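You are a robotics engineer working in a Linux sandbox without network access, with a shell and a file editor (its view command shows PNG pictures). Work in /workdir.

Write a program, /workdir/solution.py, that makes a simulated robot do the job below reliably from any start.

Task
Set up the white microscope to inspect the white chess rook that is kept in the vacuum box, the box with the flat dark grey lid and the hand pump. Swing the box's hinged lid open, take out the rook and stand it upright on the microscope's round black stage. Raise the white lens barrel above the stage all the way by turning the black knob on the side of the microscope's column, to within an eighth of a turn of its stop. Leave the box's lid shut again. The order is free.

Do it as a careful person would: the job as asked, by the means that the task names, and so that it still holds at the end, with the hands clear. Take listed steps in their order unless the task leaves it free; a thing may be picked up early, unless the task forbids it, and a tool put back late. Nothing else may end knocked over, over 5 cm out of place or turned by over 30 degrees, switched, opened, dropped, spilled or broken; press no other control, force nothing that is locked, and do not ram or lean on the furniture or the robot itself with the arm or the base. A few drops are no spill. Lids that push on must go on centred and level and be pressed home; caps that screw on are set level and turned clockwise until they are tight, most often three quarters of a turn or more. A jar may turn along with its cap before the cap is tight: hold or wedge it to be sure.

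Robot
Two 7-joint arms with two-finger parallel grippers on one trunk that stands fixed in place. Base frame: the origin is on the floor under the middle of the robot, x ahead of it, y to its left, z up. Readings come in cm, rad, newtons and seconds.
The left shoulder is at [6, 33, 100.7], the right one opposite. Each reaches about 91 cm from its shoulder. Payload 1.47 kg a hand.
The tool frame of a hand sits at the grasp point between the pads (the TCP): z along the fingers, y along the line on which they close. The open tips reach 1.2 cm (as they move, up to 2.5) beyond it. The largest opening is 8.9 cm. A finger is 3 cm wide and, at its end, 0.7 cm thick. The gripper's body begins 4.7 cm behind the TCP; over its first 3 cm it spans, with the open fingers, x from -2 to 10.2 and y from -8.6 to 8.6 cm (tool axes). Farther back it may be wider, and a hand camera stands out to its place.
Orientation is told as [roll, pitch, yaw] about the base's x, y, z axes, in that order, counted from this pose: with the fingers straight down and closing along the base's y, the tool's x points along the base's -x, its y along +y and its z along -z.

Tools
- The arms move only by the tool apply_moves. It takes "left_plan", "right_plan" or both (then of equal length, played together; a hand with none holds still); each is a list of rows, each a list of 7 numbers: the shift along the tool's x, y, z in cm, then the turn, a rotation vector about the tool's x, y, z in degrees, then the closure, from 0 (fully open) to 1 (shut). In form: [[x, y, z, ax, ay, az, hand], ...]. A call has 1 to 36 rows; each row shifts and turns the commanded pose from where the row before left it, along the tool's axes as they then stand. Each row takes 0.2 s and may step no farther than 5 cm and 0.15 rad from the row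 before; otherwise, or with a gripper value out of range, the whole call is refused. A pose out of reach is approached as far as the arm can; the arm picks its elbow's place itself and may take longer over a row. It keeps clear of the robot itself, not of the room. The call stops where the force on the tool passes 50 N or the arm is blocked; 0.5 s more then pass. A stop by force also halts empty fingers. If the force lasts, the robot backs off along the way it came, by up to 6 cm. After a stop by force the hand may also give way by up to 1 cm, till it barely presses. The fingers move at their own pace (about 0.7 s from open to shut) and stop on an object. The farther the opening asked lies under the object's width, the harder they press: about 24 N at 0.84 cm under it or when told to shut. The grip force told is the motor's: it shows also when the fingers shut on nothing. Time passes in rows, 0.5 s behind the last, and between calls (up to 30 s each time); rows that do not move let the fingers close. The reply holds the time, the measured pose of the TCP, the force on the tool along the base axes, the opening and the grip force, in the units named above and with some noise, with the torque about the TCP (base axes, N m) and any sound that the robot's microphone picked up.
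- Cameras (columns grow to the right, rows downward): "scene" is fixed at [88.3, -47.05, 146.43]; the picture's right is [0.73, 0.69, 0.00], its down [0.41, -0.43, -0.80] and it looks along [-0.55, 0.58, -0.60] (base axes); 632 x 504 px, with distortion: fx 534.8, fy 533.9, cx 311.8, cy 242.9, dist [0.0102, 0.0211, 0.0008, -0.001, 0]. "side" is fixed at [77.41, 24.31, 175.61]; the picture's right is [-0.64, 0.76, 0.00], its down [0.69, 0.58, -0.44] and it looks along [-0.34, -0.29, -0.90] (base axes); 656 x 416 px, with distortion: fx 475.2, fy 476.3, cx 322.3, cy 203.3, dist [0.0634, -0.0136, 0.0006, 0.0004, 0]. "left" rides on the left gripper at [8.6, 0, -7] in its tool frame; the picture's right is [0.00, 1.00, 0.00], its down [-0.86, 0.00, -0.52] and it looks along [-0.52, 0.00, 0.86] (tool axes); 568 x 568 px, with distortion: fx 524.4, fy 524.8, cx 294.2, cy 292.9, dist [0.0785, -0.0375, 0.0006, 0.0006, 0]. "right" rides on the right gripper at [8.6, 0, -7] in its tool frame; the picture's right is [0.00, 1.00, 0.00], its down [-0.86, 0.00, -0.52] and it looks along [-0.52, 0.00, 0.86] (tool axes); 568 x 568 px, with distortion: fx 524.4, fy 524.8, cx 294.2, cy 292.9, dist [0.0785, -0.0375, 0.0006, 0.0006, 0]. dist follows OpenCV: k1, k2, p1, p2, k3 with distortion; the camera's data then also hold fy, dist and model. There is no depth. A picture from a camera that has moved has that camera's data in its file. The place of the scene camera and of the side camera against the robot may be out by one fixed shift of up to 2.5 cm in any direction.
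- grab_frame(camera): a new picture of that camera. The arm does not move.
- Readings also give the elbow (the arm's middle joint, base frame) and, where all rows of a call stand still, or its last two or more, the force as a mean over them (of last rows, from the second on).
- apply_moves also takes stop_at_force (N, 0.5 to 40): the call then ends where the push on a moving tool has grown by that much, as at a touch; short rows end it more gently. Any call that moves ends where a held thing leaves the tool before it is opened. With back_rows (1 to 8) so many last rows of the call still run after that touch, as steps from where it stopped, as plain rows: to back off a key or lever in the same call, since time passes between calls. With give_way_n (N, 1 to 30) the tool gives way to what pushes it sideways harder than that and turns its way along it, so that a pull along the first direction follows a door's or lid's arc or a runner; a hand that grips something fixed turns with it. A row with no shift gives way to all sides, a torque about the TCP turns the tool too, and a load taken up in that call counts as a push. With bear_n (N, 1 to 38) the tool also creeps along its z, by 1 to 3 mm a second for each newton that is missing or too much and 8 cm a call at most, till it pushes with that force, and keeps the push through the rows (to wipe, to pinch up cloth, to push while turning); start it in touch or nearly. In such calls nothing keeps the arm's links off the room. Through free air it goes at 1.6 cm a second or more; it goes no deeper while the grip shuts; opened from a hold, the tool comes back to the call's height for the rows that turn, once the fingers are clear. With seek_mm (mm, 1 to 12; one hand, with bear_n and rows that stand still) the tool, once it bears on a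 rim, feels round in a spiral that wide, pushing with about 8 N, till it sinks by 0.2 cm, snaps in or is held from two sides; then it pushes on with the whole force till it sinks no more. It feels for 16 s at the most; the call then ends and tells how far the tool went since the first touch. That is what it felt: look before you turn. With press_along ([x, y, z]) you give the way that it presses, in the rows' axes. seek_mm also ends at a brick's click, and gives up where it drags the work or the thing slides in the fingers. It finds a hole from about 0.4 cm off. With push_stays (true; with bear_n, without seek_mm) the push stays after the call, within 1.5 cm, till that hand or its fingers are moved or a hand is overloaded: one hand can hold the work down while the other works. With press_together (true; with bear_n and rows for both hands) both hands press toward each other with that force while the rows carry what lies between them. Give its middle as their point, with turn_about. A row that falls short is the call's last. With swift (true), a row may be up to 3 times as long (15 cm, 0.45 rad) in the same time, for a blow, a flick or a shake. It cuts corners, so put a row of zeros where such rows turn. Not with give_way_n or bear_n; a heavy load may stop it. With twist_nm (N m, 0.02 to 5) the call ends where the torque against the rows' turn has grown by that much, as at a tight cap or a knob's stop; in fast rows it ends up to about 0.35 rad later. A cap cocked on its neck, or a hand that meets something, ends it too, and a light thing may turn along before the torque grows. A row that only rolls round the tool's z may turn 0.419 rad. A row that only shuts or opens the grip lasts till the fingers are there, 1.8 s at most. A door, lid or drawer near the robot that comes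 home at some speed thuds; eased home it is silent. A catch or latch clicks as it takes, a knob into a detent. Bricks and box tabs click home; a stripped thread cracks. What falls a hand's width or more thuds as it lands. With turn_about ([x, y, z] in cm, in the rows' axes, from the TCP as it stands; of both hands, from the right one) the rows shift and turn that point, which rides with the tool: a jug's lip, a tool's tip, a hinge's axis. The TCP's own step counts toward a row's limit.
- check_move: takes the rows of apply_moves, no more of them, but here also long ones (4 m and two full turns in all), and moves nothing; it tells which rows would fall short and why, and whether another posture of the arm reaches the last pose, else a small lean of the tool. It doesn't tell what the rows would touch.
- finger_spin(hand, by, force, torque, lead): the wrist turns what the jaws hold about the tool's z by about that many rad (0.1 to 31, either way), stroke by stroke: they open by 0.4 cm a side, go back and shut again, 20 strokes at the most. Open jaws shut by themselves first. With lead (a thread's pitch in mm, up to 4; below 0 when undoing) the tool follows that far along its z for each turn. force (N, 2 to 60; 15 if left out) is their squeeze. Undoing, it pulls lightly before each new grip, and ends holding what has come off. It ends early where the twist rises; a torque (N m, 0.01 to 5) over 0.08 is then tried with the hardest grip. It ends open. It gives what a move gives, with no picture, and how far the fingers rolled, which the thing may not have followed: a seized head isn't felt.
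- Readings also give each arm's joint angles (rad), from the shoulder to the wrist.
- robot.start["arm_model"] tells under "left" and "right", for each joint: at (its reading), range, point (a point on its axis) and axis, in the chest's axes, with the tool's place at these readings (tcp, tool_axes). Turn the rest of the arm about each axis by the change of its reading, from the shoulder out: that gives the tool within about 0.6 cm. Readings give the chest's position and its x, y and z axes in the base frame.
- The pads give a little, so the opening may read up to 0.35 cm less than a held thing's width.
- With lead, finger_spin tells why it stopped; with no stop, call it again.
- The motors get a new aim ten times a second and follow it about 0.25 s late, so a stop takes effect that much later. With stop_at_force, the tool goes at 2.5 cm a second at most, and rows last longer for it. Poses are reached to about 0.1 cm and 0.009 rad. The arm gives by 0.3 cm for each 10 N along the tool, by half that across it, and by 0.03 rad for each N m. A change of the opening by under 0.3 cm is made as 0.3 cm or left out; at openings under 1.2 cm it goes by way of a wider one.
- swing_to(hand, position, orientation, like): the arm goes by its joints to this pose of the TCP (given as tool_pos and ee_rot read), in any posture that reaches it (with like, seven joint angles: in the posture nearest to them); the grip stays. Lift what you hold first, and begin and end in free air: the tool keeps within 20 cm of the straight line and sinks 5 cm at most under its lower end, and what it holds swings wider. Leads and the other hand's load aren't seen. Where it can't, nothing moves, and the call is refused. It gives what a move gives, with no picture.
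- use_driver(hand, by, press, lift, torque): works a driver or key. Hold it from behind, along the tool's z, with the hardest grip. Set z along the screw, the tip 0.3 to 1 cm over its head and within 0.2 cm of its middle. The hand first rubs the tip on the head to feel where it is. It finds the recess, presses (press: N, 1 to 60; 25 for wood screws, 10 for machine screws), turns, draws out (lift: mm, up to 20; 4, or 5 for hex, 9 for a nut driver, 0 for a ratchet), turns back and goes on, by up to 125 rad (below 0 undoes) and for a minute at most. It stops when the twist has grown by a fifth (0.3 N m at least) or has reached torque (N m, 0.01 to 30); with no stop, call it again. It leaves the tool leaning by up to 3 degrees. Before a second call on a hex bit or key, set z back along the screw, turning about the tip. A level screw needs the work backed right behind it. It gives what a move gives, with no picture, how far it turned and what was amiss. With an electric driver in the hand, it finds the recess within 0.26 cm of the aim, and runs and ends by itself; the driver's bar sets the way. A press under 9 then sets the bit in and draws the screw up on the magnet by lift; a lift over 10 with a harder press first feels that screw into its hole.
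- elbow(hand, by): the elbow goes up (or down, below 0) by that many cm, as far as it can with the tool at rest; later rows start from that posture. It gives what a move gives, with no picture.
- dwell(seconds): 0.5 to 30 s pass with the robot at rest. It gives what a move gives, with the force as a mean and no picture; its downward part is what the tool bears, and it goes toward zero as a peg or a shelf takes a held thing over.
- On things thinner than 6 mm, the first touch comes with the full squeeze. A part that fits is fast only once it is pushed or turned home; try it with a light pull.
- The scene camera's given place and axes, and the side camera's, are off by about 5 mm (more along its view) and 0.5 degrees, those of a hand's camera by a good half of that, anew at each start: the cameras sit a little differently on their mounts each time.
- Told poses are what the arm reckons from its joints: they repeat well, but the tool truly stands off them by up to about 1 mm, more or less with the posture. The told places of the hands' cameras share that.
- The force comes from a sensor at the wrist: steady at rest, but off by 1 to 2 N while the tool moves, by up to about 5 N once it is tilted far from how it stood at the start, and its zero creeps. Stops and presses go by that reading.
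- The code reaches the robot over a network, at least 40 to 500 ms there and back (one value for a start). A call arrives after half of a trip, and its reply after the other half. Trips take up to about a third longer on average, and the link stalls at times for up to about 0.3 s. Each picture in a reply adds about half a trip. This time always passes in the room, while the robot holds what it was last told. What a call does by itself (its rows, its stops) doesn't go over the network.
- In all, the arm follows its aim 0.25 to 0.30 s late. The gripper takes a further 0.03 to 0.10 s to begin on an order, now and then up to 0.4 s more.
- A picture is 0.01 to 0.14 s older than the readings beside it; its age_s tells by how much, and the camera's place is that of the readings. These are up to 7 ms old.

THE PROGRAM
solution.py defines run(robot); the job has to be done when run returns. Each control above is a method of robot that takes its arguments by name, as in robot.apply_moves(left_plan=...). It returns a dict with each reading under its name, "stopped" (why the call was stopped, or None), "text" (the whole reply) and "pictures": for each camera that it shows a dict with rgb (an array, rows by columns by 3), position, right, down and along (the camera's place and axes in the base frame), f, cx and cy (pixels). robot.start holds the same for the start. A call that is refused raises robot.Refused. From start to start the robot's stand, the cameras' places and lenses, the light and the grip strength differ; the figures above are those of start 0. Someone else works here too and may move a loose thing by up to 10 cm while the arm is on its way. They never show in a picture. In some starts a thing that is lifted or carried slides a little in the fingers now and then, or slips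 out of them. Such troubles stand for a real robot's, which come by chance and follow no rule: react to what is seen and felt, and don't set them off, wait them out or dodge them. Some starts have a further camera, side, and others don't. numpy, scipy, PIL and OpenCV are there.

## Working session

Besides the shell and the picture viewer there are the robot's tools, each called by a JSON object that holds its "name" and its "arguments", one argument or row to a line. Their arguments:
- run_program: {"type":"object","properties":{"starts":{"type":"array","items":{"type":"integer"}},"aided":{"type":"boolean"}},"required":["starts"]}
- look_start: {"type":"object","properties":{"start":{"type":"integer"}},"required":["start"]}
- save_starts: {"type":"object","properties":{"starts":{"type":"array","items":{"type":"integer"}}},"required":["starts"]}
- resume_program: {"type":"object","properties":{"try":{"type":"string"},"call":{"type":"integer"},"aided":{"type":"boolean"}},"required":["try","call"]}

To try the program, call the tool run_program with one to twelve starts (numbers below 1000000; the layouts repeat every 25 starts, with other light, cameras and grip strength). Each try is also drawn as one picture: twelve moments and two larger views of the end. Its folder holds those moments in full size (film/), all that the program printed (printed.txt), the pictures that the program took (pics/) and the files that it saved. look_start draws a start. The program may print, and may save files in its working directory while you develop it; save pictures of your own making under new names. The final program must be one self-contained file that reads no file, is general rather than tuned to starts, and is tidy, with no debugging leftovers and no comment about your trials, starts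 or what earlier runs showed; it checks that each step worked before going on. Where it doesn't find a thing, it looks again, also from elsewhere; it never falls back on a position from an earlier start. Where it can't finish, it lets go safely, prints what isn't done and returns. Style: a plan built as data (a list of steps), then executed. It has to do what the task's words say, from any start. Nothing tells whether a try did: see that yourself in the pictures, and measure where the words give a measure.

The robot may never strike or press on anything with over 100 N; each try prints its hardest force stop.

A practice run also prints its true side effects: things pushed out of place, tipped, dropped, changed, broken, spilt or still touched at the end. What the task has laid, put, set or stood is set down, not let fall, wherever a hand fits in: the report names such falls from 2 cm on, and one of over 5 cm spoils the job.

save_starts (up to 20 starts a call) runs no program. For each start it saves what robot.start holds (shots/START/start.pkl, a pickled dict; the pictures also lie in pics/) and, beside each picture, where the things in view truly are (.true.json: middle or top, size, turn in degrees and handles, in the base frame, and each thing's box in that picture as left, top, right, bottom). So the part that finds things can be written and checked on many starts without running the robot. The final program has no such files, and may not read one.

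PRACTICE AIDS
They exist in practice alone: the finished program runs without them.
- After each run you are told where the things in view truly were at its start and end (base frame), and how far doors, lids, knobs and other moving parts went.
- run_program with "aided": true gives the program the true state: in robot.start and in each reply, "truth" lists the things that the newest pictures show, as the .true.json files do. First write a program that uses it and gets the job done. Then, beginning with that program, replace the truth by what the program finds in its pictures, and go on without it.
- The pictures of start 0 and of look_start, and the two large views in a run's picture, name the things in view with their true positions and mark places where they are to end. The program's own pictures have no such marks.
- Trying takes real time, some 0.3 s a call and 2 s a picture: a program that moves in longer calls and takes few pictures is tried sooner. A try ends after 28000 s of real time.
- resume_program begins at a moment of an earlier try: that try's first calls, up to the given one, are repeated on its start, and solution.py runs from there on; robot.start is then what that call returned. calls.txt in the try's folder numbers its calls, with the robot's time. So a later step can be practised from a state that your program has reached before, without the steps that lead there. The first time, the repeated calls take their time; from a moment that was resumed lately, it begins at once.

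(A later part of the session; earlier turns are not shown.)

```bash
cd /workdir; mkdir -p dev view; cat > dev/truth.py <<'EOF'
import json,glob,pickle,numpy as np,os
def truth(s):
    T={}
    for f in glob.glob(f'/workdir/shots/{s}/pics/*.true.json'):
        for t in json.load(open(f))['things']:
            T.setdefault(t['name'],t)
    return T
def start(s): return pickle.load(open(f'/workdir/shots/{s}/start.pkl','rb'))
EOF
python3 -c "
import sys; sys.path.insert(0,'dev')
from truth import *
for s in range(40):
    T=truth(s); S=start(s)
    print('---',s,list(S['pictures']),S['left_tool_pos'],S['right_tool_pos'],S['chest position'], S['pictures']['left']['rgb'].shape, S['pictures']['left']['f'])
    for n,t in T.items():
        print('   ',{k:v for k,v in t.items() if k not in('box','moves')})
"
```

```text
--- 0 ['scene', 'right', 'left', 'side'] [36.91, 12.93, 124.94] [36.78, -13.6, 121.12] [0.01, 0.02, 100.71] (568, 568, 3) 524.4
    {'name': 'vacuum box lid', 'centre': [63.8, -17.5, 84.7], 'handles': [[50.4, -17.5, 84.8]], 'axis': [0.0, 1.0, 0.0], 'pivot': [76.0, -18.0, 84.4], 'now': -0.0, 'shut_open': [0.0, 100.0]}
    {'name': 'microscope stage', 'top': [52.5, 30.0, 77.0], 'size': [9.0, 9.0], 'yaw': -90.0}
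    {'name': 'microscope focus knob', 'centre': [63.0, 25.3, 89.0], 'handles': [[63.0, 25.0, 89.0]], 'axis': [0.0, -1.0, 0.0], 'pivot': [63.0, 26.0, 89.0], 'now': 300.0, 'shut_open': [0.0, 300.0]}
    {'name': 'microscope head', 'centre': [54.2, 30.0, 88.6], 'axis': [0.0, 0.0, -1.0], 'now': 3.6, 'shut_open': [0.0, 3.7]}
--- 1 ['scene', 'right', 'left', 'side'] [31.29, 7.06, 124.02] [34.2, -19.0, 123.53] [-0.0, 0.0, 100.7] (568, 568, 3) 524.4
    {'name': 'vacuum box lid', 'centre': [58.8, -27.5, 84.7], 'handles': [[45.4, -27.5, 84.8]], 'axis': [0.0, 1.0, 0.0], 'pivot': [71.0, -28.0, 84.4], 'now': -0.0, 'shut_open': [0.0, 100.0]}
    {'name': 'resin rook', 'centre': [59.0, -27.5, 78.2], 'size': [3.1, 3.1, 5.2], 'yaw': -90.0, 'tilt': 0, 'foot_top_z': [75.6, 80.8]}
    {'name': 'microscope stage', 'top': [47.5, 20.0, 77.0], 'size': [9.0, 9.0], 'yaw': -90.0}
    {'name': 'microscope focus knob', 'centre': [58.0, 15.3, 89.0], 'handles': [[58.0, 15.0, 89.0]], 'axis': [0.0, -1.0, 0.0], 'pivot': [58.0, 16.0, 89.0], 'now': 300.0, 'shut_open': [0.0, 300.0]}
    {'name': 'microscope head', 'centre': [49.2, 20.0, 88.6], 'axis': [0.0, 0.0, -1.0], 'now': 3.6, 'shut_open': [0.0, 3.7]}
--- 2 ['scene', 'right', 'left', 'side'] [38.7, 5.69, 124.78] [25.81, -19.03, 132.48] [-0.0, 0.01, 100.69] (568, 568, 3) 524.4
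    {'name': 'vacuum box lid', 'centre': [58.8, -27.5, 84.7], 'handles': [[45.4, -27.5, 84.8]], 'axis': [0.0, 1.0, 0.0], 'pivot': [71.0, -28.0, 84.4], 'now': -0.0, 'shut_open': [0.0, 100.0]}
    {'name': 'resin rook', 'centre': [59.0, -27.5, 78.2], 'size': [3.1, 3.1, 5.2], 'yaw': -90.0, 'tilt': 0, 'foot_top_z': [75.6, 80.8]}
    {'name': 'microscope stage', 'top': [47.5, 20.0, 77.0], 'size': [9.0, 9.0], 'yaw': -90.0}
    {'name': 'microscope focus knob', 'centre': [58.0, 15.3, 89.0], 'handles': [[58.0, 15.0, 89.0]], 'axis': [0.0, -1.0, 0.0], 'pivot': [58.0, 16.0, 89.0], 'now': 300.0, 'shut_open': [0.0, 300.0]}
    {'name': 'microscope head', 'centre': [49.2, 20.0, 88.6], 'axis': [0.0, 0.0, -1.0], 'now': 3.6, 'shut_open': [0.0, 3.7]}
--- 3 ['scene', 'right', 'left', 'side'] [29.67, 12.06, 128.36] [30.23, -10.56, 127.88] [-0.01, 0.01, 100.71] (568, 568, 3) 524.4
    {'name': 'vacuum box lid', 'centre': [63.8, -17.5, 84.7], 'handles': [[50.4, -17.5, 84.8]], 'axis': [0.0, 1.0, 0.0], 'pivot': [76.0, -18.0, 84.4], 'now': -0.0, 'shut_open': [0.0, 100.0]}
    {'name': 'microscope stage', 'top': [52.5, 30.0, 77.0], 'size': [9.0, 9.0], 'yaw': -90.0}
    {'name': 'microscope focus knob', 'centre': [63.0, 25.3, 89.0], 'handles': [[63.0, 25.0, 89.0]], 'axis': [0.0, -1.0, 0.0], 'pivot': [63.0, 26.0, 89.0], 'now': 300.0, 'shut_open': [0.0, 300.0]}
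--- 4 ['scene', 'right', 'left', 'side'] [38.47, 7.28, 121.11] [32.56, -21.72, 127.23] [0.01, -0.01, 100.69] (568, 568, 3) 524.4
    {'name': 'vacuum box lid', 'centre': [58.8, -27.5, 84.7], 'handles': [[45.4, -27.5, 84.8]], 'axis': [0.0, 1.0, 0.0], 'pivot': [71.0, -28.0, 84.4], 'now': -0.0, 'shut_open': [0.0, 100.0]}
    {'name': 'microscope stage', 'top': [47.5, 20.0, 77.0], 'size': [9.0, 9.0], 'yaw': -90.0}
    {'name': 'microscope focus knob', 'centre': [58.0, 15.3, 89.0], 'handles': [[58.0, 15.0, 89.0]], 'axis': [0.0, -1.0, 0.0], 'pivot': [58.0, 16.0, 89.0], 'now': 300.0, 'shut_open': [0.0, 300.0]}
    {'name': 'microscope head', 'centre': [49.2, 20.0, 88.6], 'axis': [0.0, 0.0, -1.0], 'now': 3.6, 'shut_open': [0.0, 3.7]}
    {'name': 'microscope', 'centre': [49.0, 20.0, 92.7], 'size': [19.0, 23.0, 37.5], 'yaw': -90.0, 'tilt': 0, 'foot_top_z': [74.0, 111.5]}
    {'name': 'microscope power switch', 'centre': [39.9, 12.8, 78.3], 'handles': [[39.6, 12.8, 78.9]], 'axis': [0.0, 1.0, 0.0], 'pivot': [40.5, 12.8, 77.0], 'now': -24.0, 'shut_open': [-24.0, 24.0]}
--- 5 ['scene', 'right', 'left', 'side'] [31.85, 3.71, 121.14] [32.34, -22.04, 127.24] [0.02, 0.0, 100.69] (568, 568, 3) 524.4
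    {'name': 'vacuum box lid', 'centre': [58.8, -27.5, 84.7], 'handles': [[45.4, -27.5, 84.8]], 'axis': [0.0, 1.0, 0.0], 'pivot': [71.0, -28.0, 84.4], 'now': -0.0, 'shut_open': [0.0, 100.0]}
    {'name': 'resin rook', 'centre': [59.0, -27.5, 78.2], 'size': [3.1, 3.1, 5.2], 'yaw': -90.0, 'tilt': 0, 'foot_top_z': [75.6, 80.8]}
    {'name': 'microscope stage', 'top': [47.5, 20.0, 77.0], 'size': [9.0, 9.0], 'yaw': -90.0}
    {'name': 'microscope focus knob', 'centre': [58.0, 15.3, 89.0], 'handles': [[58.0, 15.0, 89.0]], 'axis': [0.0, -1.0, 0.0], 'pivot': [58.0, 16.0, 89.0], 'now': 300.0, 'shut_open': [0.0, 300.0]}
    {'name': 'microscope head', 'centre': [49.2, 20.0, 88.6], 'axis': [0.0, 0.0, -1.0], 'now': 3.6, 'shut_open': [0.0, 3.7]}
    {'name': 'microscope power switch', 'centre': [39.9, 12.8, 78.3], 'handles': [[39.6, 12.8, 78.9]], 'axis': [0.0, 1.0, 0.0], 'pivot': [40.5, 12.8, 77.0], 'now': -24.0, 'shut_open': [-24.0, 24.0]}
--- 6 ['scene', 'right', 'left', 'side'] [36.79, 13.36, 121.07] [30.3, -10.59, 128.25] [0.0, -0.01, 100.71] (568, 568, 3) 524.4
    {'name': 'vacuum box lid', 'centre': [63.8, -17.5, 84.7], 'handles': [[50.4, -17.5, 84.8]], 'axis': [0.0, 1.0, 0.0], 'pivot': [76.0, -18.0, 84.4], 'now': -0.0, 'shut_open': [0.0, 100.0]}
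    {'name': 'resin rook', 'centre': [64.0, -17.5, 78.2], 'size': [3.1, 3.1, 5.2], 'yaw': -90.0, 'tilt': 0, 'foot_top_z': [75.6, 80.8]}
    {'name': 'microscope stage', 'top': [52.5, 30.0, 77.0], 'size': [9.0, 9.0], 'yaw': -90.0}
    {'name': 'microscope focus knob', 'centre': [63.0, 25.3, 89.0], 'handles': [[63.0, 25.0, 89.0]], 'axis': [0.0, -1.0, 0.0], 'pivot': [63.0, 26.0, 89.0], 'now': 300.0, 'shut_open': [0.0, 300.0]}
    {'name': 'microscope head', 'centre': [54.2, 30.0, 88.6], 'axis': [0.0, 0.0, -1.0], 'now': 3.6, 'shut_open': [0.0, 3.7]}
    {'name': 'microscope power switch', 'centre': [44.9, 22.8, 78.3], 'handles': [[44.6, 22.8, 78.9]], 'axis': [0.0, 1.0, 0.0], 'pivot': [45.5, 22.8, 77.0], 'now': -24.0, 'shut_open': [-24.0, 24.0]}
--- 7 ['scene', 'right', 'left', 'side'] [38.21, 8.4, 121.06] [28.56, -14.46, 131.95] [0.02, 0.0, 100.69] (568, 568, 3) 524.4
    {'name': 'vacuum box lid', 'centre': [63.8, -22.5, 84.7], 'handles': [[50.4, -22.5, 84.8]], 'axis': [0.0, 1.0, 0.0], 'pivot': [76.0, -23.0, 84.4], 'now': -0.0, 'shut_open': [0.0, 100.0]}
    {'name': 'resin rook', 'centre': [64.0, -22.5, 78.2], 'size': [3.1, 3.1, 5.2], 'yaw': -90.0, 'tilt': 0, 'foot_top_z': [75.6, 80.8]}
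    {'name': 'microscope stage', 'top': [52.5, 25.0, 77.0], 'size': [9.0, 9.0], 'yaw': -90.0}
    {'name': 'microscope focus knob', 'centre': [63.0, 20.3, 89.0], 'handles': [[63.0, 20.0, 89.0]], 'axis': [0.0, -1.0, 0.0], 'pivot': [63.0, 21.0, 89.0], 'now': 300.0, 'shut_open': [0.0, 300.0]}
    {'name': 'microscope head', 'centre': [54.2, 25.0, 88.6], 'axis': [0.0, 0.0, -1.0], 'now': 3.6, 'shut_open': [0.0, 3.7]}
    {'name': 'microscope power switch', 'centre': [44.9, 17.8, 78.3], 'handles': [[44.6, 17.8, 78.9]], 'axis': [0.0, 1.0, 0.0], 'pivot': [45.5, 17.8, 77.0], 'now': -24.0, 'shut_open': [-24.0, 24.0]}
--- 8 ['scene', 'right', 'left', 'side'] [36.89, 13.12, 121.08] [34.37, -18.69, 121.08] [0.0, -0.0, 100.68] (568, 568, 3) 524.4
    {'name': 'vacuum box lid', 'centre': [58.8, -22.5, 84.7], 'handles': [[45.4, -22.5, 84.8]], 'axis': [0.0, 1.0, 0.0], 'pivot': [71.0, -23.0, 84.4], 'now': -0.0, 'shut_open': [0.0, 100.0]}
    {'name': 'resin rook', 'centre': [59.0, -22.5, 78.2], 'size': [3.1, 3.1, 5.2], 'yaw': -90.0, 'tilt': 0, 'foot_top_z': [75.6, 80.8]}
    {'name': 'microscope stage', 'top': [47.5, 25.0, 77.0], 'size': [9.0, 9.0], 'yaw': -90.0}
    {'name': 'microscope focus knob', 'centre': [58.0, 20.3, 89.0], 'handles': [[58.0, 20.0, 89.0]], 'axis': [0.0, -1.0, 0.0], 'pivot': [58.0, 21.0, 89.0], 'now': 300.0, 'shut_open': [0.0, 300.0]}
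    {'name': 'microscope head', 'centre': [49.2, 25.0, 88.6], 'axis': [0.0, 0.0, -1.0], 'now': 3.6, 'shut_open': [0.0, 3.7]}
    {'name': 'microscope', 'centre': [49.0, 25.0, 92.7], 'size': [19.0, 23.0, 37.5], 'yaw': -90.0, 'tilt': 0, 'foot_top_z': [74.0, 111.5]}
    {'name': 'microscope power switch', 'centre': [39.9, 17.8, 78.3], 'handles': [[39.6, 17.8, 78.9]], 'axis': [0.0, 1.0, 0.0], 'pivot': [40.5, 17.8, 77.0], 'now': -24.0, 'shut_open': [-24.0, 24.0]}
--- 9 ['scene', 'right', 'left', 'side'] [37.12, 12.5, 121.11] [34.34, -18.91, 123.25] [-0.0, 0.02, 100.71] (568, 568, 3) 524.4
    {'name': 'vacuum box lid', 'centre': [63.8, -22.5, 84.7], 'handles': [[50.4, -22.5, 84.8]], 'axis': [0.0, 1.0, 0.0], 'pivot': [76.0, -23.0, 84.4], 'now': -0.0, 'shut_open': [0.0, 100.0]}
    {'name': 'resin rook', 'centre': [64.0, -22.5, 78.2], 'size': [3.1, 3.1, 5.2], 'yaw': -90.0, 'tilt': 0, 'foot_top_z': [75.6, 80.8]}
    {'name': 'microscope stage', 'top': [52.5, 25.0, 77.0], 'size': [9.0, 9.0], 'yaw': -90.0}
    {'name': 'microscope focus knob', 'centre': [63.0, 20.3, 89.0], 'handles': [[63.0, 20.0, 89.0]], 'axis': [0.0, -1.0, 0.0], 'pivot': [63.0, 21.0, 89.0], 'now': 300.0, 'shut_open': [0.0, 300.0]}
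    {'name': 'microscope head', 'centre': [54.2, 25.0, 88.6], 'axis': [0.0, 0.0, -1.0], 'now': 3.6, 'shut_open': [0.0, 3.7]}
    {'name': 'microscope power switch', 'centre': [44.9, 17.8, 78.3], 'handles': [[44.6, 17.8, 78.9]], 'axis': [0.0, 1.0, 0.0], 'pivot': [45.5, 17.8, 77.0], 'now': -24.0, 'shut_open': [-24.0, 24.0]}
    {'name': 'microscope', 'centre': [54.0, 25.0, 92.7], 'size': [19.0, 23.0, 37.5], 'yaw': -90.0, 'tilt': 0, 'foot_top_z': [74.0, 111.5]}
--- 10 ['scene', 'right', 'left', 'side'] [31.21, 7.41, 123.94] [27.51, -16.49, 131.73] [0.01, -0.0, 100.7] (568, 568, 3) 524.4
    {'name': 'vacuum box lid', 'centre': [58.8, -27.5, 84.7], 'handles': [[45.4, -27.5, 84.8]], 'axis': [0.0, 1.0, 0.0], 'pivot': [71.0, -28.0, 84.4], 'now': -0.0, 'shut_open': [0.0, 100.0]}
    {'name': 'microscope stage', 'top': [47.5, 20.0, 77.0], 'size': [9.0, 9.0], 'yaw': -90.0}
    {'name': 'microscope focus knob', 'centre': [58.0, 15.3, 89.0], 'handles': [[58.0, 15.0, 89.0]], 'axis': [0.0, -1.0, 0.0], 'pivot': [58.0, 16.0, 89.0], 'now': 300.0, 'shut_open': [0.0, 300.0]}
    {'name': 'microscope head', 'centre': [49.2, 20.0, 88.6], 'axis': [0.0, 0.0, -1.0], 'now': 3.6, 'shut_open': [0.0, 3.7]}
--- 11 ['scene', 'right', 'left', 'side'] [31.06, 7.99, 128.84] [29.46, -12.64, 127.29] [0.01, 0.01, 100.7] (568, 568, 3) 524.4
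    {'name': 'vacuum box lid', 'centre': [63.8, -22.5, 84.7], 'handles': [[50.4, -22.5, 84.8]], 'axis': [0.0, 1.0, 0.0], 'pivot': [76.0, -23.0, 84.4], 'now': -0.0, 'shut_open': [0.0, 100.0]}
    {'name': 'resin rook', 'centre': [64.0, -22.5, 78.2], 'size': [3.1, 3.1, 5.2], 'yaw': -90.0, 'tilt': 0, 'foot_top_z': [75.6, 80.8]}
    {'name': 'microscope stage', 'top': [52.5, 25.0, 77.0], 'size': [9.0, 9.0], 'yaw': -90.0}
    {'name': 'microscope focus knob', 'centre': [63.0, 20.3, 89.0], 'handles': [[63.0, 20.0, 89.0]], 'axis': [0.0, -1.0, 0.0], 'pivot': [63.0, 21.0, 89.0], 'now': 300.0, 'shut_open': [0.0, 300.0]}
--- 12 ['scene', 'right', 'left', 'side'] [31.48, 6.09, 127.81] [30.91, -24.19, 128.29] [0.01, -0.01, 100.69] (568, 568, 3) 524.4
    {'name': 'vacuum box lid', 'centre': [63.8, -27.5, 84.7], 'handles': [[50.4, -27.5, 84.8]], 'axis': [0.0, 1.0, 0.0], 'pivot': [76.0, -28.0, 84.4], 'now': -0.0, 'shut_open': [0.0, 100.0]}
    {'name': 'resin rook', 'centre': [64.0, -27.5, 78.2], 'size': [3.1, 3.1, 5.2], 'yaw': -90.0, 'tilt': 0, 'foot_top_z': [75.6, 80.8]}
    {'name': 'microscope stage', 'top': [52.5, 20.0, 77.0], 'size': [9.0, 9.0], 'yaw': -90.0}
    {'name': 'microscope focus knob', 'centre': [63.0, 15.3, 89.0], 'handles': [[63.0, 15.0, 89.0]], 'axis': [0.0, -1.0, 0.0], 'pivot': [63.0, 16.0, 89.0], 'now': 300.0, 'shut_open': [0.0, 300.0]}
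--- 13 ['scene', 'right', 'left', 'side'] [31.3, 6.86, 123.93] [26.65, -17.75, 130.78] [-0.01, -0.0, 100.71] (568, 568, 3) 524.4
    {'name': 'vacuum box lid', 'centre': [63.8, -22.5, 84.7], 'handles': [[50.4, -22.5, 84.8]], 'axis': [0.0, 1.0, 0.0], 'pivot': [76.0, -23.0, 84.4], 'now': -0.0, 'shut_open': [0.0, 100.0]}
    {'name': 'resin rook', 'centre': [64.0, -22.5, 78.2], 'size': [3.1, 3.1, 5.2], 'yaw': -90.0, 'tilt': 0, 'foot_top_z': [75.6, 80.8]}
    {'name': 'microscope stage', 'top': [52.5, 25.0, 77.0], 'size': [9.0, 9.0], 'yaw': -90.0}
    {'name': 'microscope focus knob', 'centre': [63.0, 20.3, 89.0], 'handles': [[63.0, 20.0, 89.0]], 'axis': [0.0, -1.0, 0.0], 'pivot': [63.0, 21.0, 89.0], 'now': 300.0, 'shut_open': [0.0, 300.0]}
--- 14 ['scene', 'right', 'left', 'side'] [30.73, 8.87, 128.7] [25.32, -19.65, 131.93] [-0.01, -0.0, 100.71] (568, 568, 3) 524.4
    {'name': 'vacuum box lid', 'centre': [63.8, -27.5, 84.7], 'handles': [[50.4, -27.5, 84.8]], 'axis': [0.0, 1.0, 0.0], 'pivot': [76.0, -28.0, 84.4], 'now': -0.0, 'shut_open': [0.0, 100.0]}
    {'name': 'resin rook', 'centre': [64.0, -27.5, 78.2], 'size': [3.1, 3.1, 5.2], 'yaw': -90.0, 'tilt': 0, 'foot_top_z': [75.6, 80.8]}
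    {'name': 'microscope stage', 'top': [52.5, 20.0, 77.0], 'size': [9.0, 9.0], 'yaw': -90.0}
    {'name': 'microscope focus knob', 'centre': [63.0, 15.3, 89.0], 'handles': [[63.0, 15.0, 89.0]], 'axis': [0.0, -1.0, 0.0], 'pivot': [63.0, 16.0, 89.0], 'now': 300.0, 'shut_open': [0.0, 300.0]}
--- 15 ['scene', 'right', 'left', 'side'] [37.25, 12.14, 121.1] [28.51, -14.7, 131.89] [0.01, -0.01, 100.7] (568, 568, 3) 524.4
    {'name': 'vacuum box lid', 'centre': [63.8, -22.5, 84.7], 'handles': [[50.4, -22.5, 84.8]], 'axis': [0.0, 1.0, 0.0], 'pivot': [76.0, -23.0, 84.4], 'now': -0.0, 'shut_open': [0.0, 100.0]}
    {'name': 'resin rook', 'centre': [64.0, -22.5, 78.2], 'size': [3.1, 3.1, 5.2], 'yaw': -90.0, 'tilt': 0, 'foot_top_z': [75.6, 80.8]}
    {'name': 'microscope stage', 'top': [52.5, 25.0, 77.0], 'size': [9.0, 9.0], 'yaw': -90.0}
    {'name': 'microscope focus knob', 'centre': [63.0, 20.3, 89.0], 'handles': [[63.0, 20.0, 89.0]], 'axis': [0.0, -1.0, 0.0], 'pivot': [63.0, 21.0, 89.0], 'now': 300.0, 'shut_open': [0.0, 300.0]}
    {'name': 'microscope head', 'centre': [54.2, 25.0, 88.6], 'axis': [0.0, 0.0, -1.0], 'now': 3.6, 'shut_open': [0.0, 3.7]}
    {'name': 'microscope power switch', 'centre': [44.9, 17.8, 78.3], 'handles': [[44.6, 17.8, 78.9]], 'axis': [0.0, 1.0, 0.0], 'pivot': [45.5, 17.8, 77.0], 'now': -24.0, 'shut_open': [-24.0, 24.0]}
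    {'name': 'microscope', 'centre': [54.0, 25.0, 92.7], 'size': [19.0, 23.0, 37.5], 'yaw': -90.0, 'tilt': 0, 'foot_top_z': [74.0, 111.5]}
--- 16 ['scene', 'right', 'left', 'side'] [30.75, 8.99, 126.91] [28.13, -15.33, 129.35] [-0.0, -0.0, 100.69] (568, 568, 3) 524.4
    {'name': 'vacuum box lid', 'centre': [63.8, -27.5, 84.7], 'handles': [[50.4, -27.5, 84.8]], 'axis': [0.0, 1.0, 0.0], 'pivot': [76.0, -28.0, 84.4], 'now': -0.0, 'shut_open': [0.0, 100.0]}
< truncated lines 101-150 >
...0, 'foot_top_z': [74.0, 111.5]}
--- 24 ['scene', 'right', 'left', 'side'] [45.93, 5.71, 125.52] [32.96, -21.09, 125.71] [-0.01, -0.02, 100.7] (568, 568, 3) 524.4
    {'name': 'vacuum box lid', 'centre': [58.8, -27.5, 84.7], 'handles': [[45.4, -27.5, 84.8]], 'axis': [0.0, 1.0, 0.0], 'pivot': [71.0, -28.0, 84.4], 'now': -0.0, 'shut_open': [0.0, 100.0]}
    {'name': 'resin rook', 'centre': [59.0, -27.5, 78.2], 'size': [3.1, 3.1, 5.2], 'yaw': -90.0, 'tilt': 0, 'foot_top_z': [75.6, 80.8]}
    {'name': 'microscope stage', 'top': [47.5, 20.0, 77.0], 'size': [9.0, 9.0], 'yaw': -90.0}
    {'name': 'microscope focus knob', 'centre': [58.0, 15.3, 89.0], 'handles': [[58.0, 15.0, 89.0]], 'axis': [0.0, -1.0, 0.0], 'pivot': [58.0, 16.0, 89.0], 'now': 300.0, 'shut_open': [0.0, 300.0]}
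    {'name': 'microscope head', 'centre': [49.2, 20.0, 88.6], 'axis': [0.0, 0.0, -1.0], 'now': 3.6, 'shut_open': [0.0, 3.7]}
--- 25 ['scene', 'right', 'left', 'side'] [29.23, 13.16, 131.27] [35.04, -17.54, 121.1] [-0.0, 0.0, 100.7] (568, 568, 3) 524.4
    {'name': 'vacuum box lid', 'centre': [63.8, -17.5, 84.7], 'handles': [[50.4, -17.5, 84.8]], 'axis': [0.0, 1.0, 0.0], 'pivot': [76.0, -18.0, 84.4], 'now': -0.0, 'shut_open': [0.0, 100.0]}
    {'name': 'resin rook', 'centre': [64.0, -17.5, 78.2], 'size': [3.1, 3.1, 5.2], 'yaw': -90.0, 'tilt': 0, 'foot_top_z': [75.6, 80.8]}
    {'name': 'microscope stage', 'top': [52.5, 30.0, 77.0], 'size': [9.0, 9.0], 'yaw': -90.0}
    {'name': 'microscope focus knob', 'centre': [63.0, 25.3, 89.0], 'handles': [[63.0, 25.0, 89.0]], 'axis': [0.0, -1.0, 0.0], 'pivot': [63.0, 26.0, 89.0], 'now': 300.0, 'shut_open': [0.0, 300.0]}
--- 26 ['scene', 'right', 'left', 'side'] [37.43, 11.67, 123.15] [25.81, -18.99, 130.37] [0.01, 0.0, 100.71] (568, 568, 3) 524.4
    {'name': 'vacuum box lid', 'centre': [58.8, -27.5, 84.7], 'handles': [[45.4, -27.5, 84.8]], 'axis': [0.0, 1.0, 0.0], 'pivot': [71.0, -28.0, 84.4], 'now': -0.0, 'shut_open': [0.0, 100.0]}
    {'name': 'resin rook', 'centre': [59.0, -27.5, 78.2], 'size': [3.1, 3.1, 5.2], 'yaw': -90.0, 'tilt': 0, 'foot_top_z': [75.6, 80.8]}
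    {'name': 'microscope stage', 'top': [47.5, 20.0, 77.0], 'size': [9.0, 9.0], 'yaw': -90.0}
    {'name': 'microscope focus knob', 'centre': [58.0, 15.3, 89.0], 'handles': [[58.0, 15.0, 89.0]], 'axis': [0.0, -1.0, 0.0], 'pivot': [58.0, 16.0, 89.0], 'now': 300.0, 'shut_open': [0.0, 300.0]}
    {'name': 'microscope head', 'centre': [49.2, 20.0, 88.6], 'axis': [0.0, 0.0, -1.0], 'now': 3.6, 'shut_open': [0.0, 3.7]}
    {'name': 'microscope', 'centre': [49.0, 20.0, 92.7], 'size': [19.0, 23.0, 37.5], 'yaw': -90.0, 'tilt': 0, 'foot_top_z': [74.0, 111.5]}
    {'name': 'microscope power switch', 'centre': [39.9, 12.8, 78.3], 'handles': [[39.6, 12.8, 78.9]], 'axis': [0.0, 1.0, 0.0], 'pivot': [40.5, 12.8, 77.0], 'now': -24.0, 'shut_open': [-24.0, 24.0]}
--- 27 ['scene', 'right', 'left', 'side'] [37.74, 10.39, 123.31] [32.61, -21.65, 121.07] [-0.0, 0.0, 100.68] (568, 568, 3) 524.4
    {'name': 'vacuum box lid', 'centre': [58.8, -27.5, 84.7], 'handles': [[45.4, -27.5, 84.8]], 'axis': [0.0, 1.0, 0.0], 'pivot': [71.0, -28.0, 84.4], 'now': -0.0, 'shut_open': [0.0, 100.0]}
    {'name': 'resin rook', 'centre': [59.0, -27.5, 78.2], 'size': [3.1, 3.1, 5.2], 'yaw': -90.0, 'tilt': 0, 'foot_top_z': [75.6, 80.8]}
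    {'name': 'microscope stage', 'top': [47.5, 20.0, 77.0], 'size': [9.0, 9.0], 'yaw': -90.0}
    {'name': 'microscope focus knob', 'centre': [58.0, 15.3, 89.0], 'handles': [[58.0, 15.0, 89.0]], 'axis': [0.0, -1.0, 0.0], 'pivot': [58.0, 16.0, 89.0], 'now': 300.0, 'shut_open': [0.0, 300.0]}
    {'name': 'microscope head', 'centre': [49.2, 20.0, 88.6], 'axis': [0.0, 0.0, -1.0], 'now': 3.6, 'shut_open': [0.0, 3.7]}
    {'name': 'microscope', 'centre': [49.0, 20.0, 92.7], 'size': [19.0, 23.0, 37.5], 'yaw': -90.0, 'tilt': 0, 'foot_top_z': [74.0, 111.5]}
--- 28 ['scene', 'right', 'left', 'side'] [36.6, 14.19, 124.79] [37.03, -12.74, 121.11] [0.01, 0.0, 100.68] (568, 568, 3) 524.4
    {'name': 'vacuum box lid', 'centre': [63.8, -17.5, 84.7], 'handles': [[50.4, -17.5, 84.8]], 'axis': [0.0, 1.0, 0.0], 'pivot': [76.0, -18.0, 84.4], 'now': -0.0, 'shut_open': [0.0, 100.0]}
    {'name': 'resin rook', 'centre': [64.0, -17.5, 78.2], 'size': [3.1, 3.1, 5.2], 'yaw': -90.0, 'tilt': 0, 'foot_top_z': [75.6, 80.8]}
    {'name': 'microscope stage', 'top': [52.5, 30.0, 77.0], 'size': [9.0, 9.0], 'yaw': -90.0}
    {'name': 'microscope focus knob', 'centre': [63.0, 25.3, 89.0], 'handles': [[63.0, 25.0, 89.0]], 'axis': [0.0, -1.0, 0.0], 'pivot': [63.0, 26.0, 89.0], 'now': 300.0, 'shut_open': [0.0, 300.0]}
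    {'name': 'microscope head', 'centre': [54.2, 30.0, 88.6], 'axis': [0.0, 0.0, -1.0], 'now': 3.6, 'shut_open': [0.0, 3.7]}
--- 29 ['scene', 'right', 'left', 'side'] [31.82, 3.65, 121.1] [32.65, -21.67, 124.88] [-0.0, -0.02, 100.7] (568, 568, 3) 524.4
    {'name': 'vacuum box lid', 'centre': [58.8, -27.5, 84.7], 'handles': [[45.4, -27.5, 84.8]], 'axis': [0.0, 1.0, 0.0], 'pivot': [71.0, -28.0, 84.4], 'now': -0.0, 'shut_open': [0.0, 100.0]}
    {'name': 'resin rook', 'centre': [59.0, -27.5, 78.2], 'size': [3.1, 3.1, 5.2], 'yaw': -90.0, 'tilt': 0, 'foot_top_z': [75.6, 80.8]}
    {'name': 'microscope stage', 'top': [47.5, 20.0, 77.0], 'size': [9.0, 9.0], 'yaw': -90.0}
    {'name': 'microscope focus knob', 'centre': [58.0, 15.3, 89.0], 'handles': [[58.0, 15.0, 89.0]], 'axis': [0.0, -1.0, 0.0], 'pivot': [58.0, 16.0, 89.0], 'now': 300.0, 'shut_open': [0.0, 300.0]}
    {'name': 'microscope head', 'centre': [49.2, 20.0, 88.6], 'axis': [0.0, 0.0, -1.0], 'now': 3.6, 'shut_open': [0.0, 3.7]}
    {'name': 'microscope power switch', 'centre': [39.9, 12.8, 78.3], 'handles': [[39.6, 12.8, 78.9]], 'axis': [0.0, 1.0, 0.0], 'pivot': [40.5, 12.8, 77.0], 'now': -24.0, 'shut_open': [-24.0, 24.0]}
--- 30 ['scene', 'right', 'left', 'side'] [38.69, 6.03, 121.08] [27.1, -17.02, 132.89] [-0.01, 0.01, 100.68] (568, 568, 3) 524.4
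    {'name': 'vacuum box lid', 'centre': [58.8, -27.5, 84.7], 'handles': [[45.4, -27.5, 84.8]], 'axis': [0.0, 1.0, 0.0], 'pivot': [71.0, -28.0, 84.4], 'now': -0.0, 'shut_open': [0.0, 100.0]}
    {'name': 'resin rook', 'centre': [59.0, -27.5, 78.2], 'size': [3.1, 3.1, 5.2], 'yaw': -90.0, 'tilt': 0, 'foot_top_z': [75.6, 80.8]}
    {'name': 'microscope stage', 'top': [47.5, 20.0, 77.0], 'size': [9.0, 9.0], 'yaw': -90.0}
    {'name': 'microscope focus knob', 'centre': [58.0, 15.3, 89.0], 'handles': [[58.0, 15.0, 89.0]], 'axis': [0.0, -1.0, 0.0], 'pivot': [58.0, 16.0, 89.0], 'now': 300.0, 'shut_open': [0.0, 300.0]}
    {'name': 'microscope head', 'centre': [49.2, 20.0, 88.6], 'axis': [0.0, 0.0, -1.0], 'now': 3.6, 'shut_open': [0.0, 3.7]}
    {'name': 'microscope', 'centre': [49.0, 20.0, 92.7], 'size': [19.0, 23.0, 37.5], 'yaw': -90.0, 'tilt': 0, 'foot_top_z': [74.0, 111.5]}
    {'name': 'microscope power switch', 'centre': [39.9, 12.8, 78.3], 'handles': [[39.6, 12.8, 78.9]], 'axis': [0.0, 1.0, 0.0], 'pivot': [40.5, 12.8, 77.0], 'now': -24.0, 'shut_open': [-24.0, 24.0]}
--- 31 ['scene', 'right', 'left', 'side'] [37.18, 12.22, 121.08] [36.61, -13.86, 121.07] [-0.0, 0.02, 100.7] (568, 568, 3) 524.4
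    {'name': 'vacuum box lid', 'centre': [63.8, -17.5, 84.7], 'handles': [[50.4, -17.5, 84.8]], 'axis': [0.0, 1.0, 0.0], 'pivot': [76.0, -18.0, 84.4], 'now': -0.0, 'shut_open': [0.0, 100.0]}
    {'name': 'microscope stage', 'top': [52.5, 30.0, 77.0], 'size': [9.0, 9.0], 'yaw': -90.0}
    {'name': 'microscope focus knob', 'centre': [63.0, 25.3, 89.0], 'handles': [[63.0, 25.0, 89.0]], 'axis': [0.0, -1.0, 0.0], 'pivot': [63.0, 26.0, 89.0], 'now': 300.0, 'shut_open': [0.0, 300.0]}
    {'name': 'microscope head', 'centre': [54.2, 30.0, 88.6], 'axis': [0.0, 0.0, -1.0], 'now': 3.6, 'shut_open': [0.0, 3.7]}
    {'name': 'microscope power switch', 'centre': [44.9, 22.8, 78.3], 'handles': [[44.7, 22.8, 78.9]], 'axis': [0.0, 1.0, 0.0], 'pivot': [45.5, 22.8, 77.0], 'now': -24.0, 'shut_open': [-24.0, 24.0]}
--- 32 ['scene', 'right', 'left', 'side'] [31.06, 7.86, 127.78] [33.16, -20.75, 128.61] [-0.02, 0.02, 100.7] (568, 568, 3) 524.4
    {'name': 'vacuum box lid', 'centre': [63.8, -22.5, 84.7], 'handles': [[50.4, -22.5, 84.8]], 'axis': [0.0, 1.0, 0.0], 'pivot': [76.0, -23.0, 84.4], 'now': -0.0, 'shut_open': [0.0, 100.0]}
    {'name': 'microscope stage', 'top': [52.5, 25.0, 77.0], 'size': [9.0, 9.0], 'yaw': -90.0}
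    {'name': 'microscope focus knob', 'centre': [63.0, 20.3, 89.0], 'handles': [[63.0, 20.0, 89.0]], 'axis': [0.0, -1.0, 0.0], 'pivot': [63.0, 21.0, 89.0], 'now': 300.0, 'shut_open': [0.0, 300.0]}
--- 33 ['scene', 'right', 'left', 'side'] [38.18, 8.86, 121.11] [28.65, -14.23, 130.77] [-0.03, 0.01, 100.7] (568, 568, 3) 524.4
    {'name': 'vacuum box lid', 'centre': [58.8, -22.5, 84.7], 'handles': [[45.4, -22.5, 84.8]], 'axis': [0.0, 1.0, 0.0], 'pivot': [71.0, -23.0, 84.4], 'now': -0.0, 'shut_open': [0.0, 100.0]}
    {'name': 'microscope stage', 'top': [47.5, 25.0, 77.0], 'size': [9.0, 9.0], 'yaw': -90.0}
    {'name': 'microscope focus knob', 'centre': [58.0, 20.3, 89.0], 'handles': [[58.0, 20.0, 89.0]], 'axis': [0.0, -1.0, 0.0], 'pivot': [58.0, 21.0, 89.0], 'now': 300.0, 'shut_open': [0.0, 300.0]}
    {'name': 'microscope head', 'centre': [49.2, 25.0, 88.6], 'axis': [0.0, 0.0, -1.0], 'now': 3.6, 'shut_open': [0.0, 3.7]}
    {'name': 'microscope power switch', 'centre': [39.9, 17.8, 78.3], 'handles': [[39.6, 17.8, 78.9]], 'axis': [0.0, 1.0, 0.0], 'pivot': [40.5, 17.8, 77.0], 'now': -24.0, 'shut_open': [-24.0, 24.0]}
    {'name': 'microscope', 'centre': [49.0, 25.0, 92.7], 'size': [19.0, 23.0, 37.5], 'yaw': -90.0, 'tilt': 0, 'foot_top_z': [74.0, 111.5]}
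--- 34 ['scene', 'right', 'left', 'side'] [36.61, 13.94, 123.77] [28.88, -13.74, 129.85] [0.01, -0.0, 100.71] (568, 568, 3) 524.4
    {'name': 'vacuum box lid', 'centre': [63.8, -22.5, 84.7], 'handles': [[50.4, -22.5, 84.8]], 'axis': [0.0, 1.0, 0.0], 'pivot': [76.0, -23.0, 84.4], 'now': -0.0, 'shut_open': [0.0, 100.0]}
    {'name': 'resin rook', 'centre': [64.0, -22.5, 78.2], 'size': [3.1, 3.1, 5.2], 'yaw': -90.0, 'tilt': 0, 'foot_top_z': [75.6, 80.8]}
    {'name': 'microscope stage', 'top': [52.5, 25.0, 77.0], 'size': [9.0, 9.0], 'yaw': -90.0}
    {'name': 'microscope focus knob', 'centre': [63.0, 20.3, 89.0], 'handles': [[63.0, 20.0, 89.0]], 'axis': [0.0, -1.0, 0.0], 'pivot': [63.0, 21.0, 89.0], 'now': 300.0, 'shut_open': [0.0, 300.0]}
    {'name': 'microscope head', 'centre': [54.2, 25.0, 88.6], 'axis': [0.0, 0.0, -1.0], 'now': 3.6, 'shut_open': [0.0, 3.7]}
--- 35 ['scene', 'right', 'left', 'side'] [45.95, 5.47, 123.33] [28.21, -15.18, 132.03] [0.01, 0.01, 100.7] (568, 568, 3) 524.4
    {'name': 'vacuum box lid', 'centre': [58.8, -27.5, 84.7], 'handles': [[45.4, -27.5, 84.8]], 'axis': [0.0, 1.0, 0.0], 'pivot': [71.0, -28.0, 84.4], 'now': -0.0, 'shut_open': [0.0, 100.0]}
    {'name': 'microscope stage', 'top': [47.5, 20.0, 77.0], 'size': [9.0, 9.0], 'yaw': -90.0}
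    {'name': 'microscope focus knob', 'centre': [58.0, 15.3, 89.0], 'handles': [[58.0, 15.0, 89.0]], 'axis': [0.0, -1.0, 0.0], 'pivot': [58.0, 16.0, 89.0], 'now': 300.0, 'shut_open': [0.0, 300.0]}
    {'name': 'microscope head', 'centre': [49.2, 20.0, 88.6], 'axis': [0.0, 0.0, -1.0], 'now': 3.6, 'shut_open': [0.0, 3.7]}
    {'name': 'microscope', 'centre': [49.0, 20.0, 92.7], 'size': [19.0, 23.0, 37.5], 'yaw': -90.0, 'tilt': 0, 'foot_top_z': [74.0, 111.5]}
--- 36 ['scene', 'right', 'left', 'side'] [29.63, 12.15, 129.36] [33.87, -19.73, 124.85] [-0.01, 0.01, 100.71] (568, 568, 3) 524.4
    {'name': 'vacuum box lid', 'centre': [63.8, -22.5, 84.7], 'handles': [[50.4, -22.5, 84.8]], 'axis': [0.0, 1.0, 0.0], 'pivot': [76.0, -23.0, 84.4], 'now': -0.0, 'shut_open': [0.0, 100.0]}
    {'name': 'resin rook', 'centre': [64.0, -22.5, 78.2], 'size': [3.1, 3.1, 5.2], 'yaw': -90.0, 'tilt': 0, 'foot_top_z': [75.6, 80.8]}
    {'name': 'microscope stage', 'top': [52.5, 25.0, 77.0], 'size': [9.0, 9.0], 'yaw': -90.0}
    {'name': 'microscope focus knob', 'centre': [63.0, 20.3, 89.0], 'handles': [[63.0, 20.0, 89.0]], 'axis': [0.0, -1.0, 0.0], 'pivot': [63.0, 21.0, 89.0], 'now': 300.0, 'shut_open': [0.0, 300.0]}
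--- 37 ['scene', 'right', 'left', 'side'] [31.52, 5.59, 124.45] [33.54, -20.17, 127.32] [0.0, -0.0, 100.7] (568, 568, 3) 524.4
    {'name': 'vacuum box lid', 'centre': [63.8, -27.5, 84.7], 'handles': [[50.4, -27.5, 84.8]], 'axis': [0.0, 1.0, 0.0], 'pivot': [76.0, -28.0, 84.4], 'now': -0.0, 'shut_open': [0.0, 100.0]}
    {'name': 'resin rook', 'centre': [64.0, -27.5, 78.2], 'size': [3.1, 3.1, 5.2], 'yaw': -90.0, 'tilt': 0, 'foot_top_z': [75.6, 80.8]}
    {'name': 'microscope stage', 'top': [52.5, 20.0, 77.0], 'size': [9.0, 9.0], 'yaw': -90.0}
    {'name': 'microscope focus knob', 'centre': [63.0, 15.3, 89.0], 'handles': [[63.0, 15.0, 89.0]], 'axis': [0.0, -1.0, 0.0], 'pivot': [63.0, 16.0, 89.0], 'now': 300.0, 'shut_open': [0.0, 300.0]}
    {'name': 'microscope head', 'centre': [54.2, 20.0, 88.6], 'axis': [0.0, 0.0, -1.0], 'now': 3.6, 'shut_open': [0.0, 3.7]}
--- 38 ['scene', 'right', 'left', 'side'] [30.9, 8.5, 128.26] [29.04, -13.46, 130.83] [-0.0, -0.02, 100.68] (568, 568, 3) 524.4
    {'name': 'vacuum box lid', 'centre': [63.8, -22.5, 84.7], 'handles': [[50.4, -22.5, 84.8]], 'axis': [0.0, 1.0, 0.0], 'pivot': [76.0, -23.0, 84.4], 'now': -0.0, 'shut_open': [0.0, 100.0]}
    {'name': 'resin rook', 'centre': [64.0, -22.5, 78.2], 'size': [3.1, 3.1, 5.2], 'yaw': -90.0, 'tilt': 0, 'foot_top_z': [75.6, 80.8]}
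    {'name': 'microscope stage', 'top': [52.5, 25.0, 77.0], 'size': [9.0, 9.0], 'yaw': -90.0}
    {'name': 'microscope focus knob', 'centre': [63.0, 20.3, 89.0], 'handles': [[63.0, 20.0, 89.0]], 'axis': [0.0, -1.0, 0.0], 'pivot': [63.0, 21.0, 89.0], 'now': 300.0, 'shut_open': [0.0, 300.0]}
--- 39 ['scene', 'right', 'left', 'side'] [38.75, 5.65, 121.11] [30.59, -24.43, 126.65] [-0.02, -0.0, 100.68] (568, 568, 3) 524.4
    {'name': 'vacuum box lid', 'centre': [63.8, -27.5, 84.7], 'handles': [[50.4, -27.5, 84.8]], 'axis': [0.0, 1.0, 0.0], 'pivot': [76.0, -28.0, 84.4], 'now': -0.0, 'shut_open': [0.0, 100.0]}
    {'name': 'resin rook', 'centre': [64.0, -27.5, 78.2], 'size': [3.1, 3.1, 5.2], 'yaw': -90.0, 'tilt': 0, 'foot_top_z': [75.6, 80.8]}
    {'name': 'microscope stage', 'top': [52.5, 20.0, 77.0], 'size': [9.0, 9.0], 'yaw': -90.0}
    {'name': 'microscope focus knob', 'centre': [63.0, 15.3, 89.0], 'handles': [[63.0, 15.0, 89.0]], 'axis': [0.0, -1.0, 0.0], 'pivot': [63.0, 16.0, 89.0], 'now': 300.0, 'shut_open': [0.0, 300.0]}
    {'name': 'microscope head', 'centre': [54.2, 20.0, 88.6], 'axis': [0.0, 0.0, -1.0], 'now': 3.6, 'shut_open': [0.0, 3.7]}
    {'name': 'microscope power switch', 'centre': [44.9, 12.8, 78.3], 'handles': [[44.6, 12.8, 78.9]], 'axis': [0.0, 1.0, 0.0], 'pivot': [45.5, 12.8, 77.0], 'now': -24.0, 'shut_open': [-24.0, 24.0]}
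    {'name': 'microscope', 'centre': [54.0, 20.0, 92.7], 'size': [19.0, 23.0, 37.5], 'yaw': -90.0, 'tilt': 0, 'foot_top_z': [74.0, 111.5]}
```

```bash
cd /workdir; python3 -c "
import sys; sys.path.insert(0,'dev')
from truth import *
for s in range(40):
    T=truth(s); S=start(s)
    print(s,len(S['pictures']),T['vacuum box lid']['centre'][:2],T['microscope stage']['top'][:2],T.get('resin rook',{}).get('centre'), S['pictures']['scene']['position'],S['pictures']['scene']['rgb'].shape, S['pictures'].get('side',{}).get('position'), S['pictures']['right']['f'],S['pictures']['right']['cx'])
"
cat > dev/mont.py <<'EOF'
import cv2,numpy as np,sys
def mont(ims,cols,w=None,labels=None):
    out=[]
    for i,im in enumerate(ims):
        if isinstance(im,str): im=cv2.imread(im)
        if w: im=cv2.resize(im,(w,int(im.shape[0]*w/im.shape[1])),interpolation=cv2.INTER_AREA)
        im=im.copy()
        if labels: cv2.putText(im,str(labels[i]),(4,18),cv2.FONT_HERSHEY_SIMPLEX,0.6,(0,255,255),2)
        out.append(im)
    H=max(i.shape[0] for i in out);W=max(i.shape[1] for i in out)
    rows=(len(out)+cols-1)//cols
    M=np.zeros((H*rows,W*cols,3),np.uint8)
    for i,im in enumerate(out):
        M[i//cols*H:i//cols*H+im.shape[0],i%cols*W:i%cols*W+im.shape[1]]=im
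    return M
if __name__=='__main__':
    o,cols,w=sys.argv[1],int(sys.argv[2]),int(sys.argv[3])
    fs=sys.argv[4:]
    cv2.imwrite(o,mont(fs,cols,w or None,[f.split('/')[-1][:-4] if 'shots' not in f else f.split('/')[1] for f in fs]))
EOF
python3 dev/mont.py view/a.png 4 400 $(for s in 1 2 3 4 5 6 7 8 9 10 11 12; do echo shots/$s/pics/000_scene.png; done)
python3 dev/mont.py view/b.png 4 400 $(for s in 1 2 3 4 5 6 7 8 9 10 11 12; do echo shots/$s/pics/000_right.png; done)
python3 dev/mont.py view/c.png 4 400 $(for s in 1 2 3 4 5 6 7 8 9 10 11 12; do echo shots/$s/pics/000_left.png; done)
```

```text
0 4 [63.8, -17.5] [52.5, 30.0] None [ 88.3  -47.05 146.43] (504, 632, 3) [ 77.41  24.31 175.61] 524.4 294.2
1 4 [58.8, -27.5] [47.5, 20.0] [59.0, -27.5, 78.2] [ 41.01  71.79 130.91] (504, 632, 3) [ 54.38  -1.1  181.5 ] 524.4 294.2
2 4 [58.8, -27.5] [47.5, 20.0] [59.0, -27.5, 78.2] [ 85.24  63.39 131.09] (504, 632, 3) [ 39.58 -30.93 180.11] 524.4 294.2
3 4 [63.8, -17.5] [52.5, 30.0] None [ 94.75 -46.   142.03] (504, 632, 3) [ 68.29 -31.91 208.93] 524.4 294.2
4 4 [58.8, -27.5] [47.5, 20.0] None [112.32 -25.17 139.95] (504, 632, 3) [ 68.61 -15.3  177.58] 524.4 294.2
5 4 [58.8, -27.5] [47.5, 20.0] [59.0, -27.5, 78.2] [ 86.28  64.77 116.86] (504, 632, 3) [ 71.75 -12.66 176.97] 524.4 294.2
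6 4 [63.8, -17.5] [52.5, 30.0] [64.0, -17.5, 78.2] [ 98.45  66.54 128.11] (504, 632, 3) [ 66.89  -8.26 179.19] 524.4 294.2
7 4 [63.8, -22.5] [52.5, 25.0] [64.0, -22.5, 78.2] [  76.57 -109.56  122.  ] (504, 632, 3) [ 93.67  71.   116.82] 524.4 294.2
8 4 [58.8, -22.5] [47.5, 25.0] [59.0, -22.5, 78.2] [ 94.92 101.03 134.93] (504, 632, 3) [  38.15 -109.03  126.4 ] 524.4 294.2
9 4 [63.8, -22.5] [52.5, 25.0] [64.0, -22.5, 78.2] [ 77.19 -59.47 144.55] (504, 632, 3) [114.91  47.19 118.49] 524.4 294.2
10 4 [58.8, -27.5] [47.5, 20.0] None [103.11  -8.44 161.03] (504, 632, 3) [ 30.64 -31.64 177.91] 524.4 294.2
11 4 [63.8, -22.5] [52.5, 25.0] [64.0, -22.5, 78.2] [109.64  54.7  117.91] (504, 632, 3) [ 83.67 -29.71 208.1 ] 524.4 294.2
12 4 [63.8, -27.5] [52.5, 20.0] [64.0, -27.5, 78.2] [113.38  48.1  116.82] (504, 632, 3) [  -3.61 -103.01  123.12] 524.4 294.2
13 4 [63.8, -22.5] [52.5, 25.0] [64.0, -22.5, 78.2] [ 55.82 -62.26 156.52] (504, 632, 3) [115.78 100.17 123.84] 524.4 294.2
14 4 [63.8, -27.5] [52.5, 20.0] [64.0, -27.5, 78.2] [ 85.03  71.39 123.77] (504, 632, 3) [ 70.27 -25.44 182.3 ] 524.4 294.2
15 4 [63.8, -22.5] [52.5, 25.0] [64.0, -22.5, 78.2] [ 18.36 -58.06 148.17] (504, 632, 3) [ 81.02  75.82 124.83] 524.4 294.2
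16 4 [63.8, -27.5] [52.5, 20.0] [64.0, -27.5, 78.2] [ 60.14 -60.27 157.42] (504, 632, 3) [130.31 118.18 159.82] 524.4 294.2
17 4 [63.8, -22.5] [52.5, 25.0] [64.0, -22.5, 78.2] [120.89  90.55 125.09] (504, 632, 3) [ 42.28  77.44 128.37] 524.4 294.2
18 4 [63.8, -27.5] [52.5, 20.0] None [ 91.59 -46.22 162.45] (504, 632, 3) [ 66.07  32.97 216.54] 524.4 294.2
19 4 [58.8, -27.5] [47.5, 20.0] [59.0, -27.5, 78.2] [ 57.86 -66.01 148.48] (504, 632, 3) [ 28.49 101.26 148.1 ] 524.4 294.2
20 4 [58.8, -27.5] [47.5, 20.0] [59.0, -27.5, 78.2] [ 66.31 -57.62 156.51] (504, 632, 3) [ 12.33  66.72 124.22] 524.4 294.2
21 4 [58.8, -27.5] [47.5, 20.0] None [114.19 -99.12 205.8 ] (504, 632, 3) [ 53.58 -19.21 183.2 ] 524.4 294.2
22 4 [63.8, -27.5] [52.5, 20.0] [64.0, -27.5, 78.2] [103.98  55.15 124.41] (504, 632, 3) [ 85.28 -21.5  212.15] 524.4 294.2
23 4 [63.8, -27.5] [52.5, 20.0] [64.0, -27.5, 78.2] [ 63.05 -48.57 165.97] (504, 632, 3) [110.56  87.97 140.2 ] 524.4 294.2
24 4 [58.8, -27.5] [47.5, 20.0] [59.0, -27.5, 78.2] [ 79.19  67.63 120.81] (504, 632, 3) [  40.38 -113.39  129.47] 524.4 294.2
25 4 [63.8, -17.5] [52.5, 30.0] [64.0, -17.5, 78.2] [ 90.6   49.93 160.09] (504, 632, 3) [110.69 104.92 122.34] 524.4 294.2
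26 4 [58.8, -27.5] [47.5, 20.0] [59.0, -27.5, 78.2] [ 76.55  67.01 130.27] (504, 632, 3) [ 55.51   0.89 183.33] 524.4 294.2
27 4 [58.8, -27.5] [47.5, 20.0] [59.0, -27.5, 78.2] [155.73   2.78 134.92] (504, 632, 3) [ 97.38  54.12 124.89] 524.4 294.2
28 4 [63.8, -17.5] [52.5, 30.0] [64.0, -17.5, 78.2] [ 37.69 -49.74 155.86] (504, 632, 3) [ 83.75  74.48 130.65] 524.4 294.2
29 4 [58.8, -27.5] [47.5, 20.0] [59.0, -27.5, 78.2] [ 12.57  66.35 124.64] (504, 632, 3) [ 65.8   13.35 177.86] 524.4 294.2
30 4 [58.8, -27.5] [47.5, 20.0] [59.0, -27.5, 78.2] [ 82.41  67.51 124.24] (504, 632, 3) [ 55.06 -31.45 180.02] 524.4 294.2
31 4 [63.8, -17.5] [52.5, 30.0] None [106.78   3.67 158.95] (504, 632, 3) [ 60.38  21.63 215.76] 524.4 294.2
32 4 [63.8, -22.5] [52.5, 25.0] None [ 55.86 -61.99 151.75] (504, 632, 3) [ 61.57  -7.59 182.75] 524.4 294.2
33 4 [58.8, -22.5] [47.5, 25.0] None [ 88.7  -72.85 179.95] (504, 632, 3) [ 38.27 -24.85 179.11] 524.4 294.2
34 4 [63.8, -22.5] [52.5, 25.0] [64.0, -22.5, 78.2] [  5.88  66.4  122.44] (504, 632, 3) [  75.73 -108.49  120.99] 524.4 294.2
35 4 [58.8, -27.5] [47.5, 20.0] None [ 88.32 -32.18 166.44] (504, 632, 3) [ 62.02   0.28 219.09] 524.4 294.2
36 4 [63.8, -22.5] [52.5, 25.0] [64.0, -22.5, 78.2] [ 87.39 -49.89 151.14] (504, 632, 3) [  9.7   65.69 130.24] 524.4 294.2
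37 4 [63.8, -27.5] [52.5, 20.0] [64.0, -27.5, 78.2] [ 97.4   60.61 117.2 ] (504, 632, 3) [ 60.56  -0.8  181.38] 524.4 294.2
38 4 [63.8, -22.5] [52.5, 25.0] [64.0, -22.5, 78.2] [ 64.68 -60.18 152.02] (504, 632, 3) [ 19.05  70.56 132.95] 524.4 294.2
39 4 [63.8, -27.5] [52.5, 20.0] [64.0, -27.5, 78.2] [109.37  96.32 119.45] (504, 632, 3) [ 54.54 -29.91 178.33] 524.4 294.2
```

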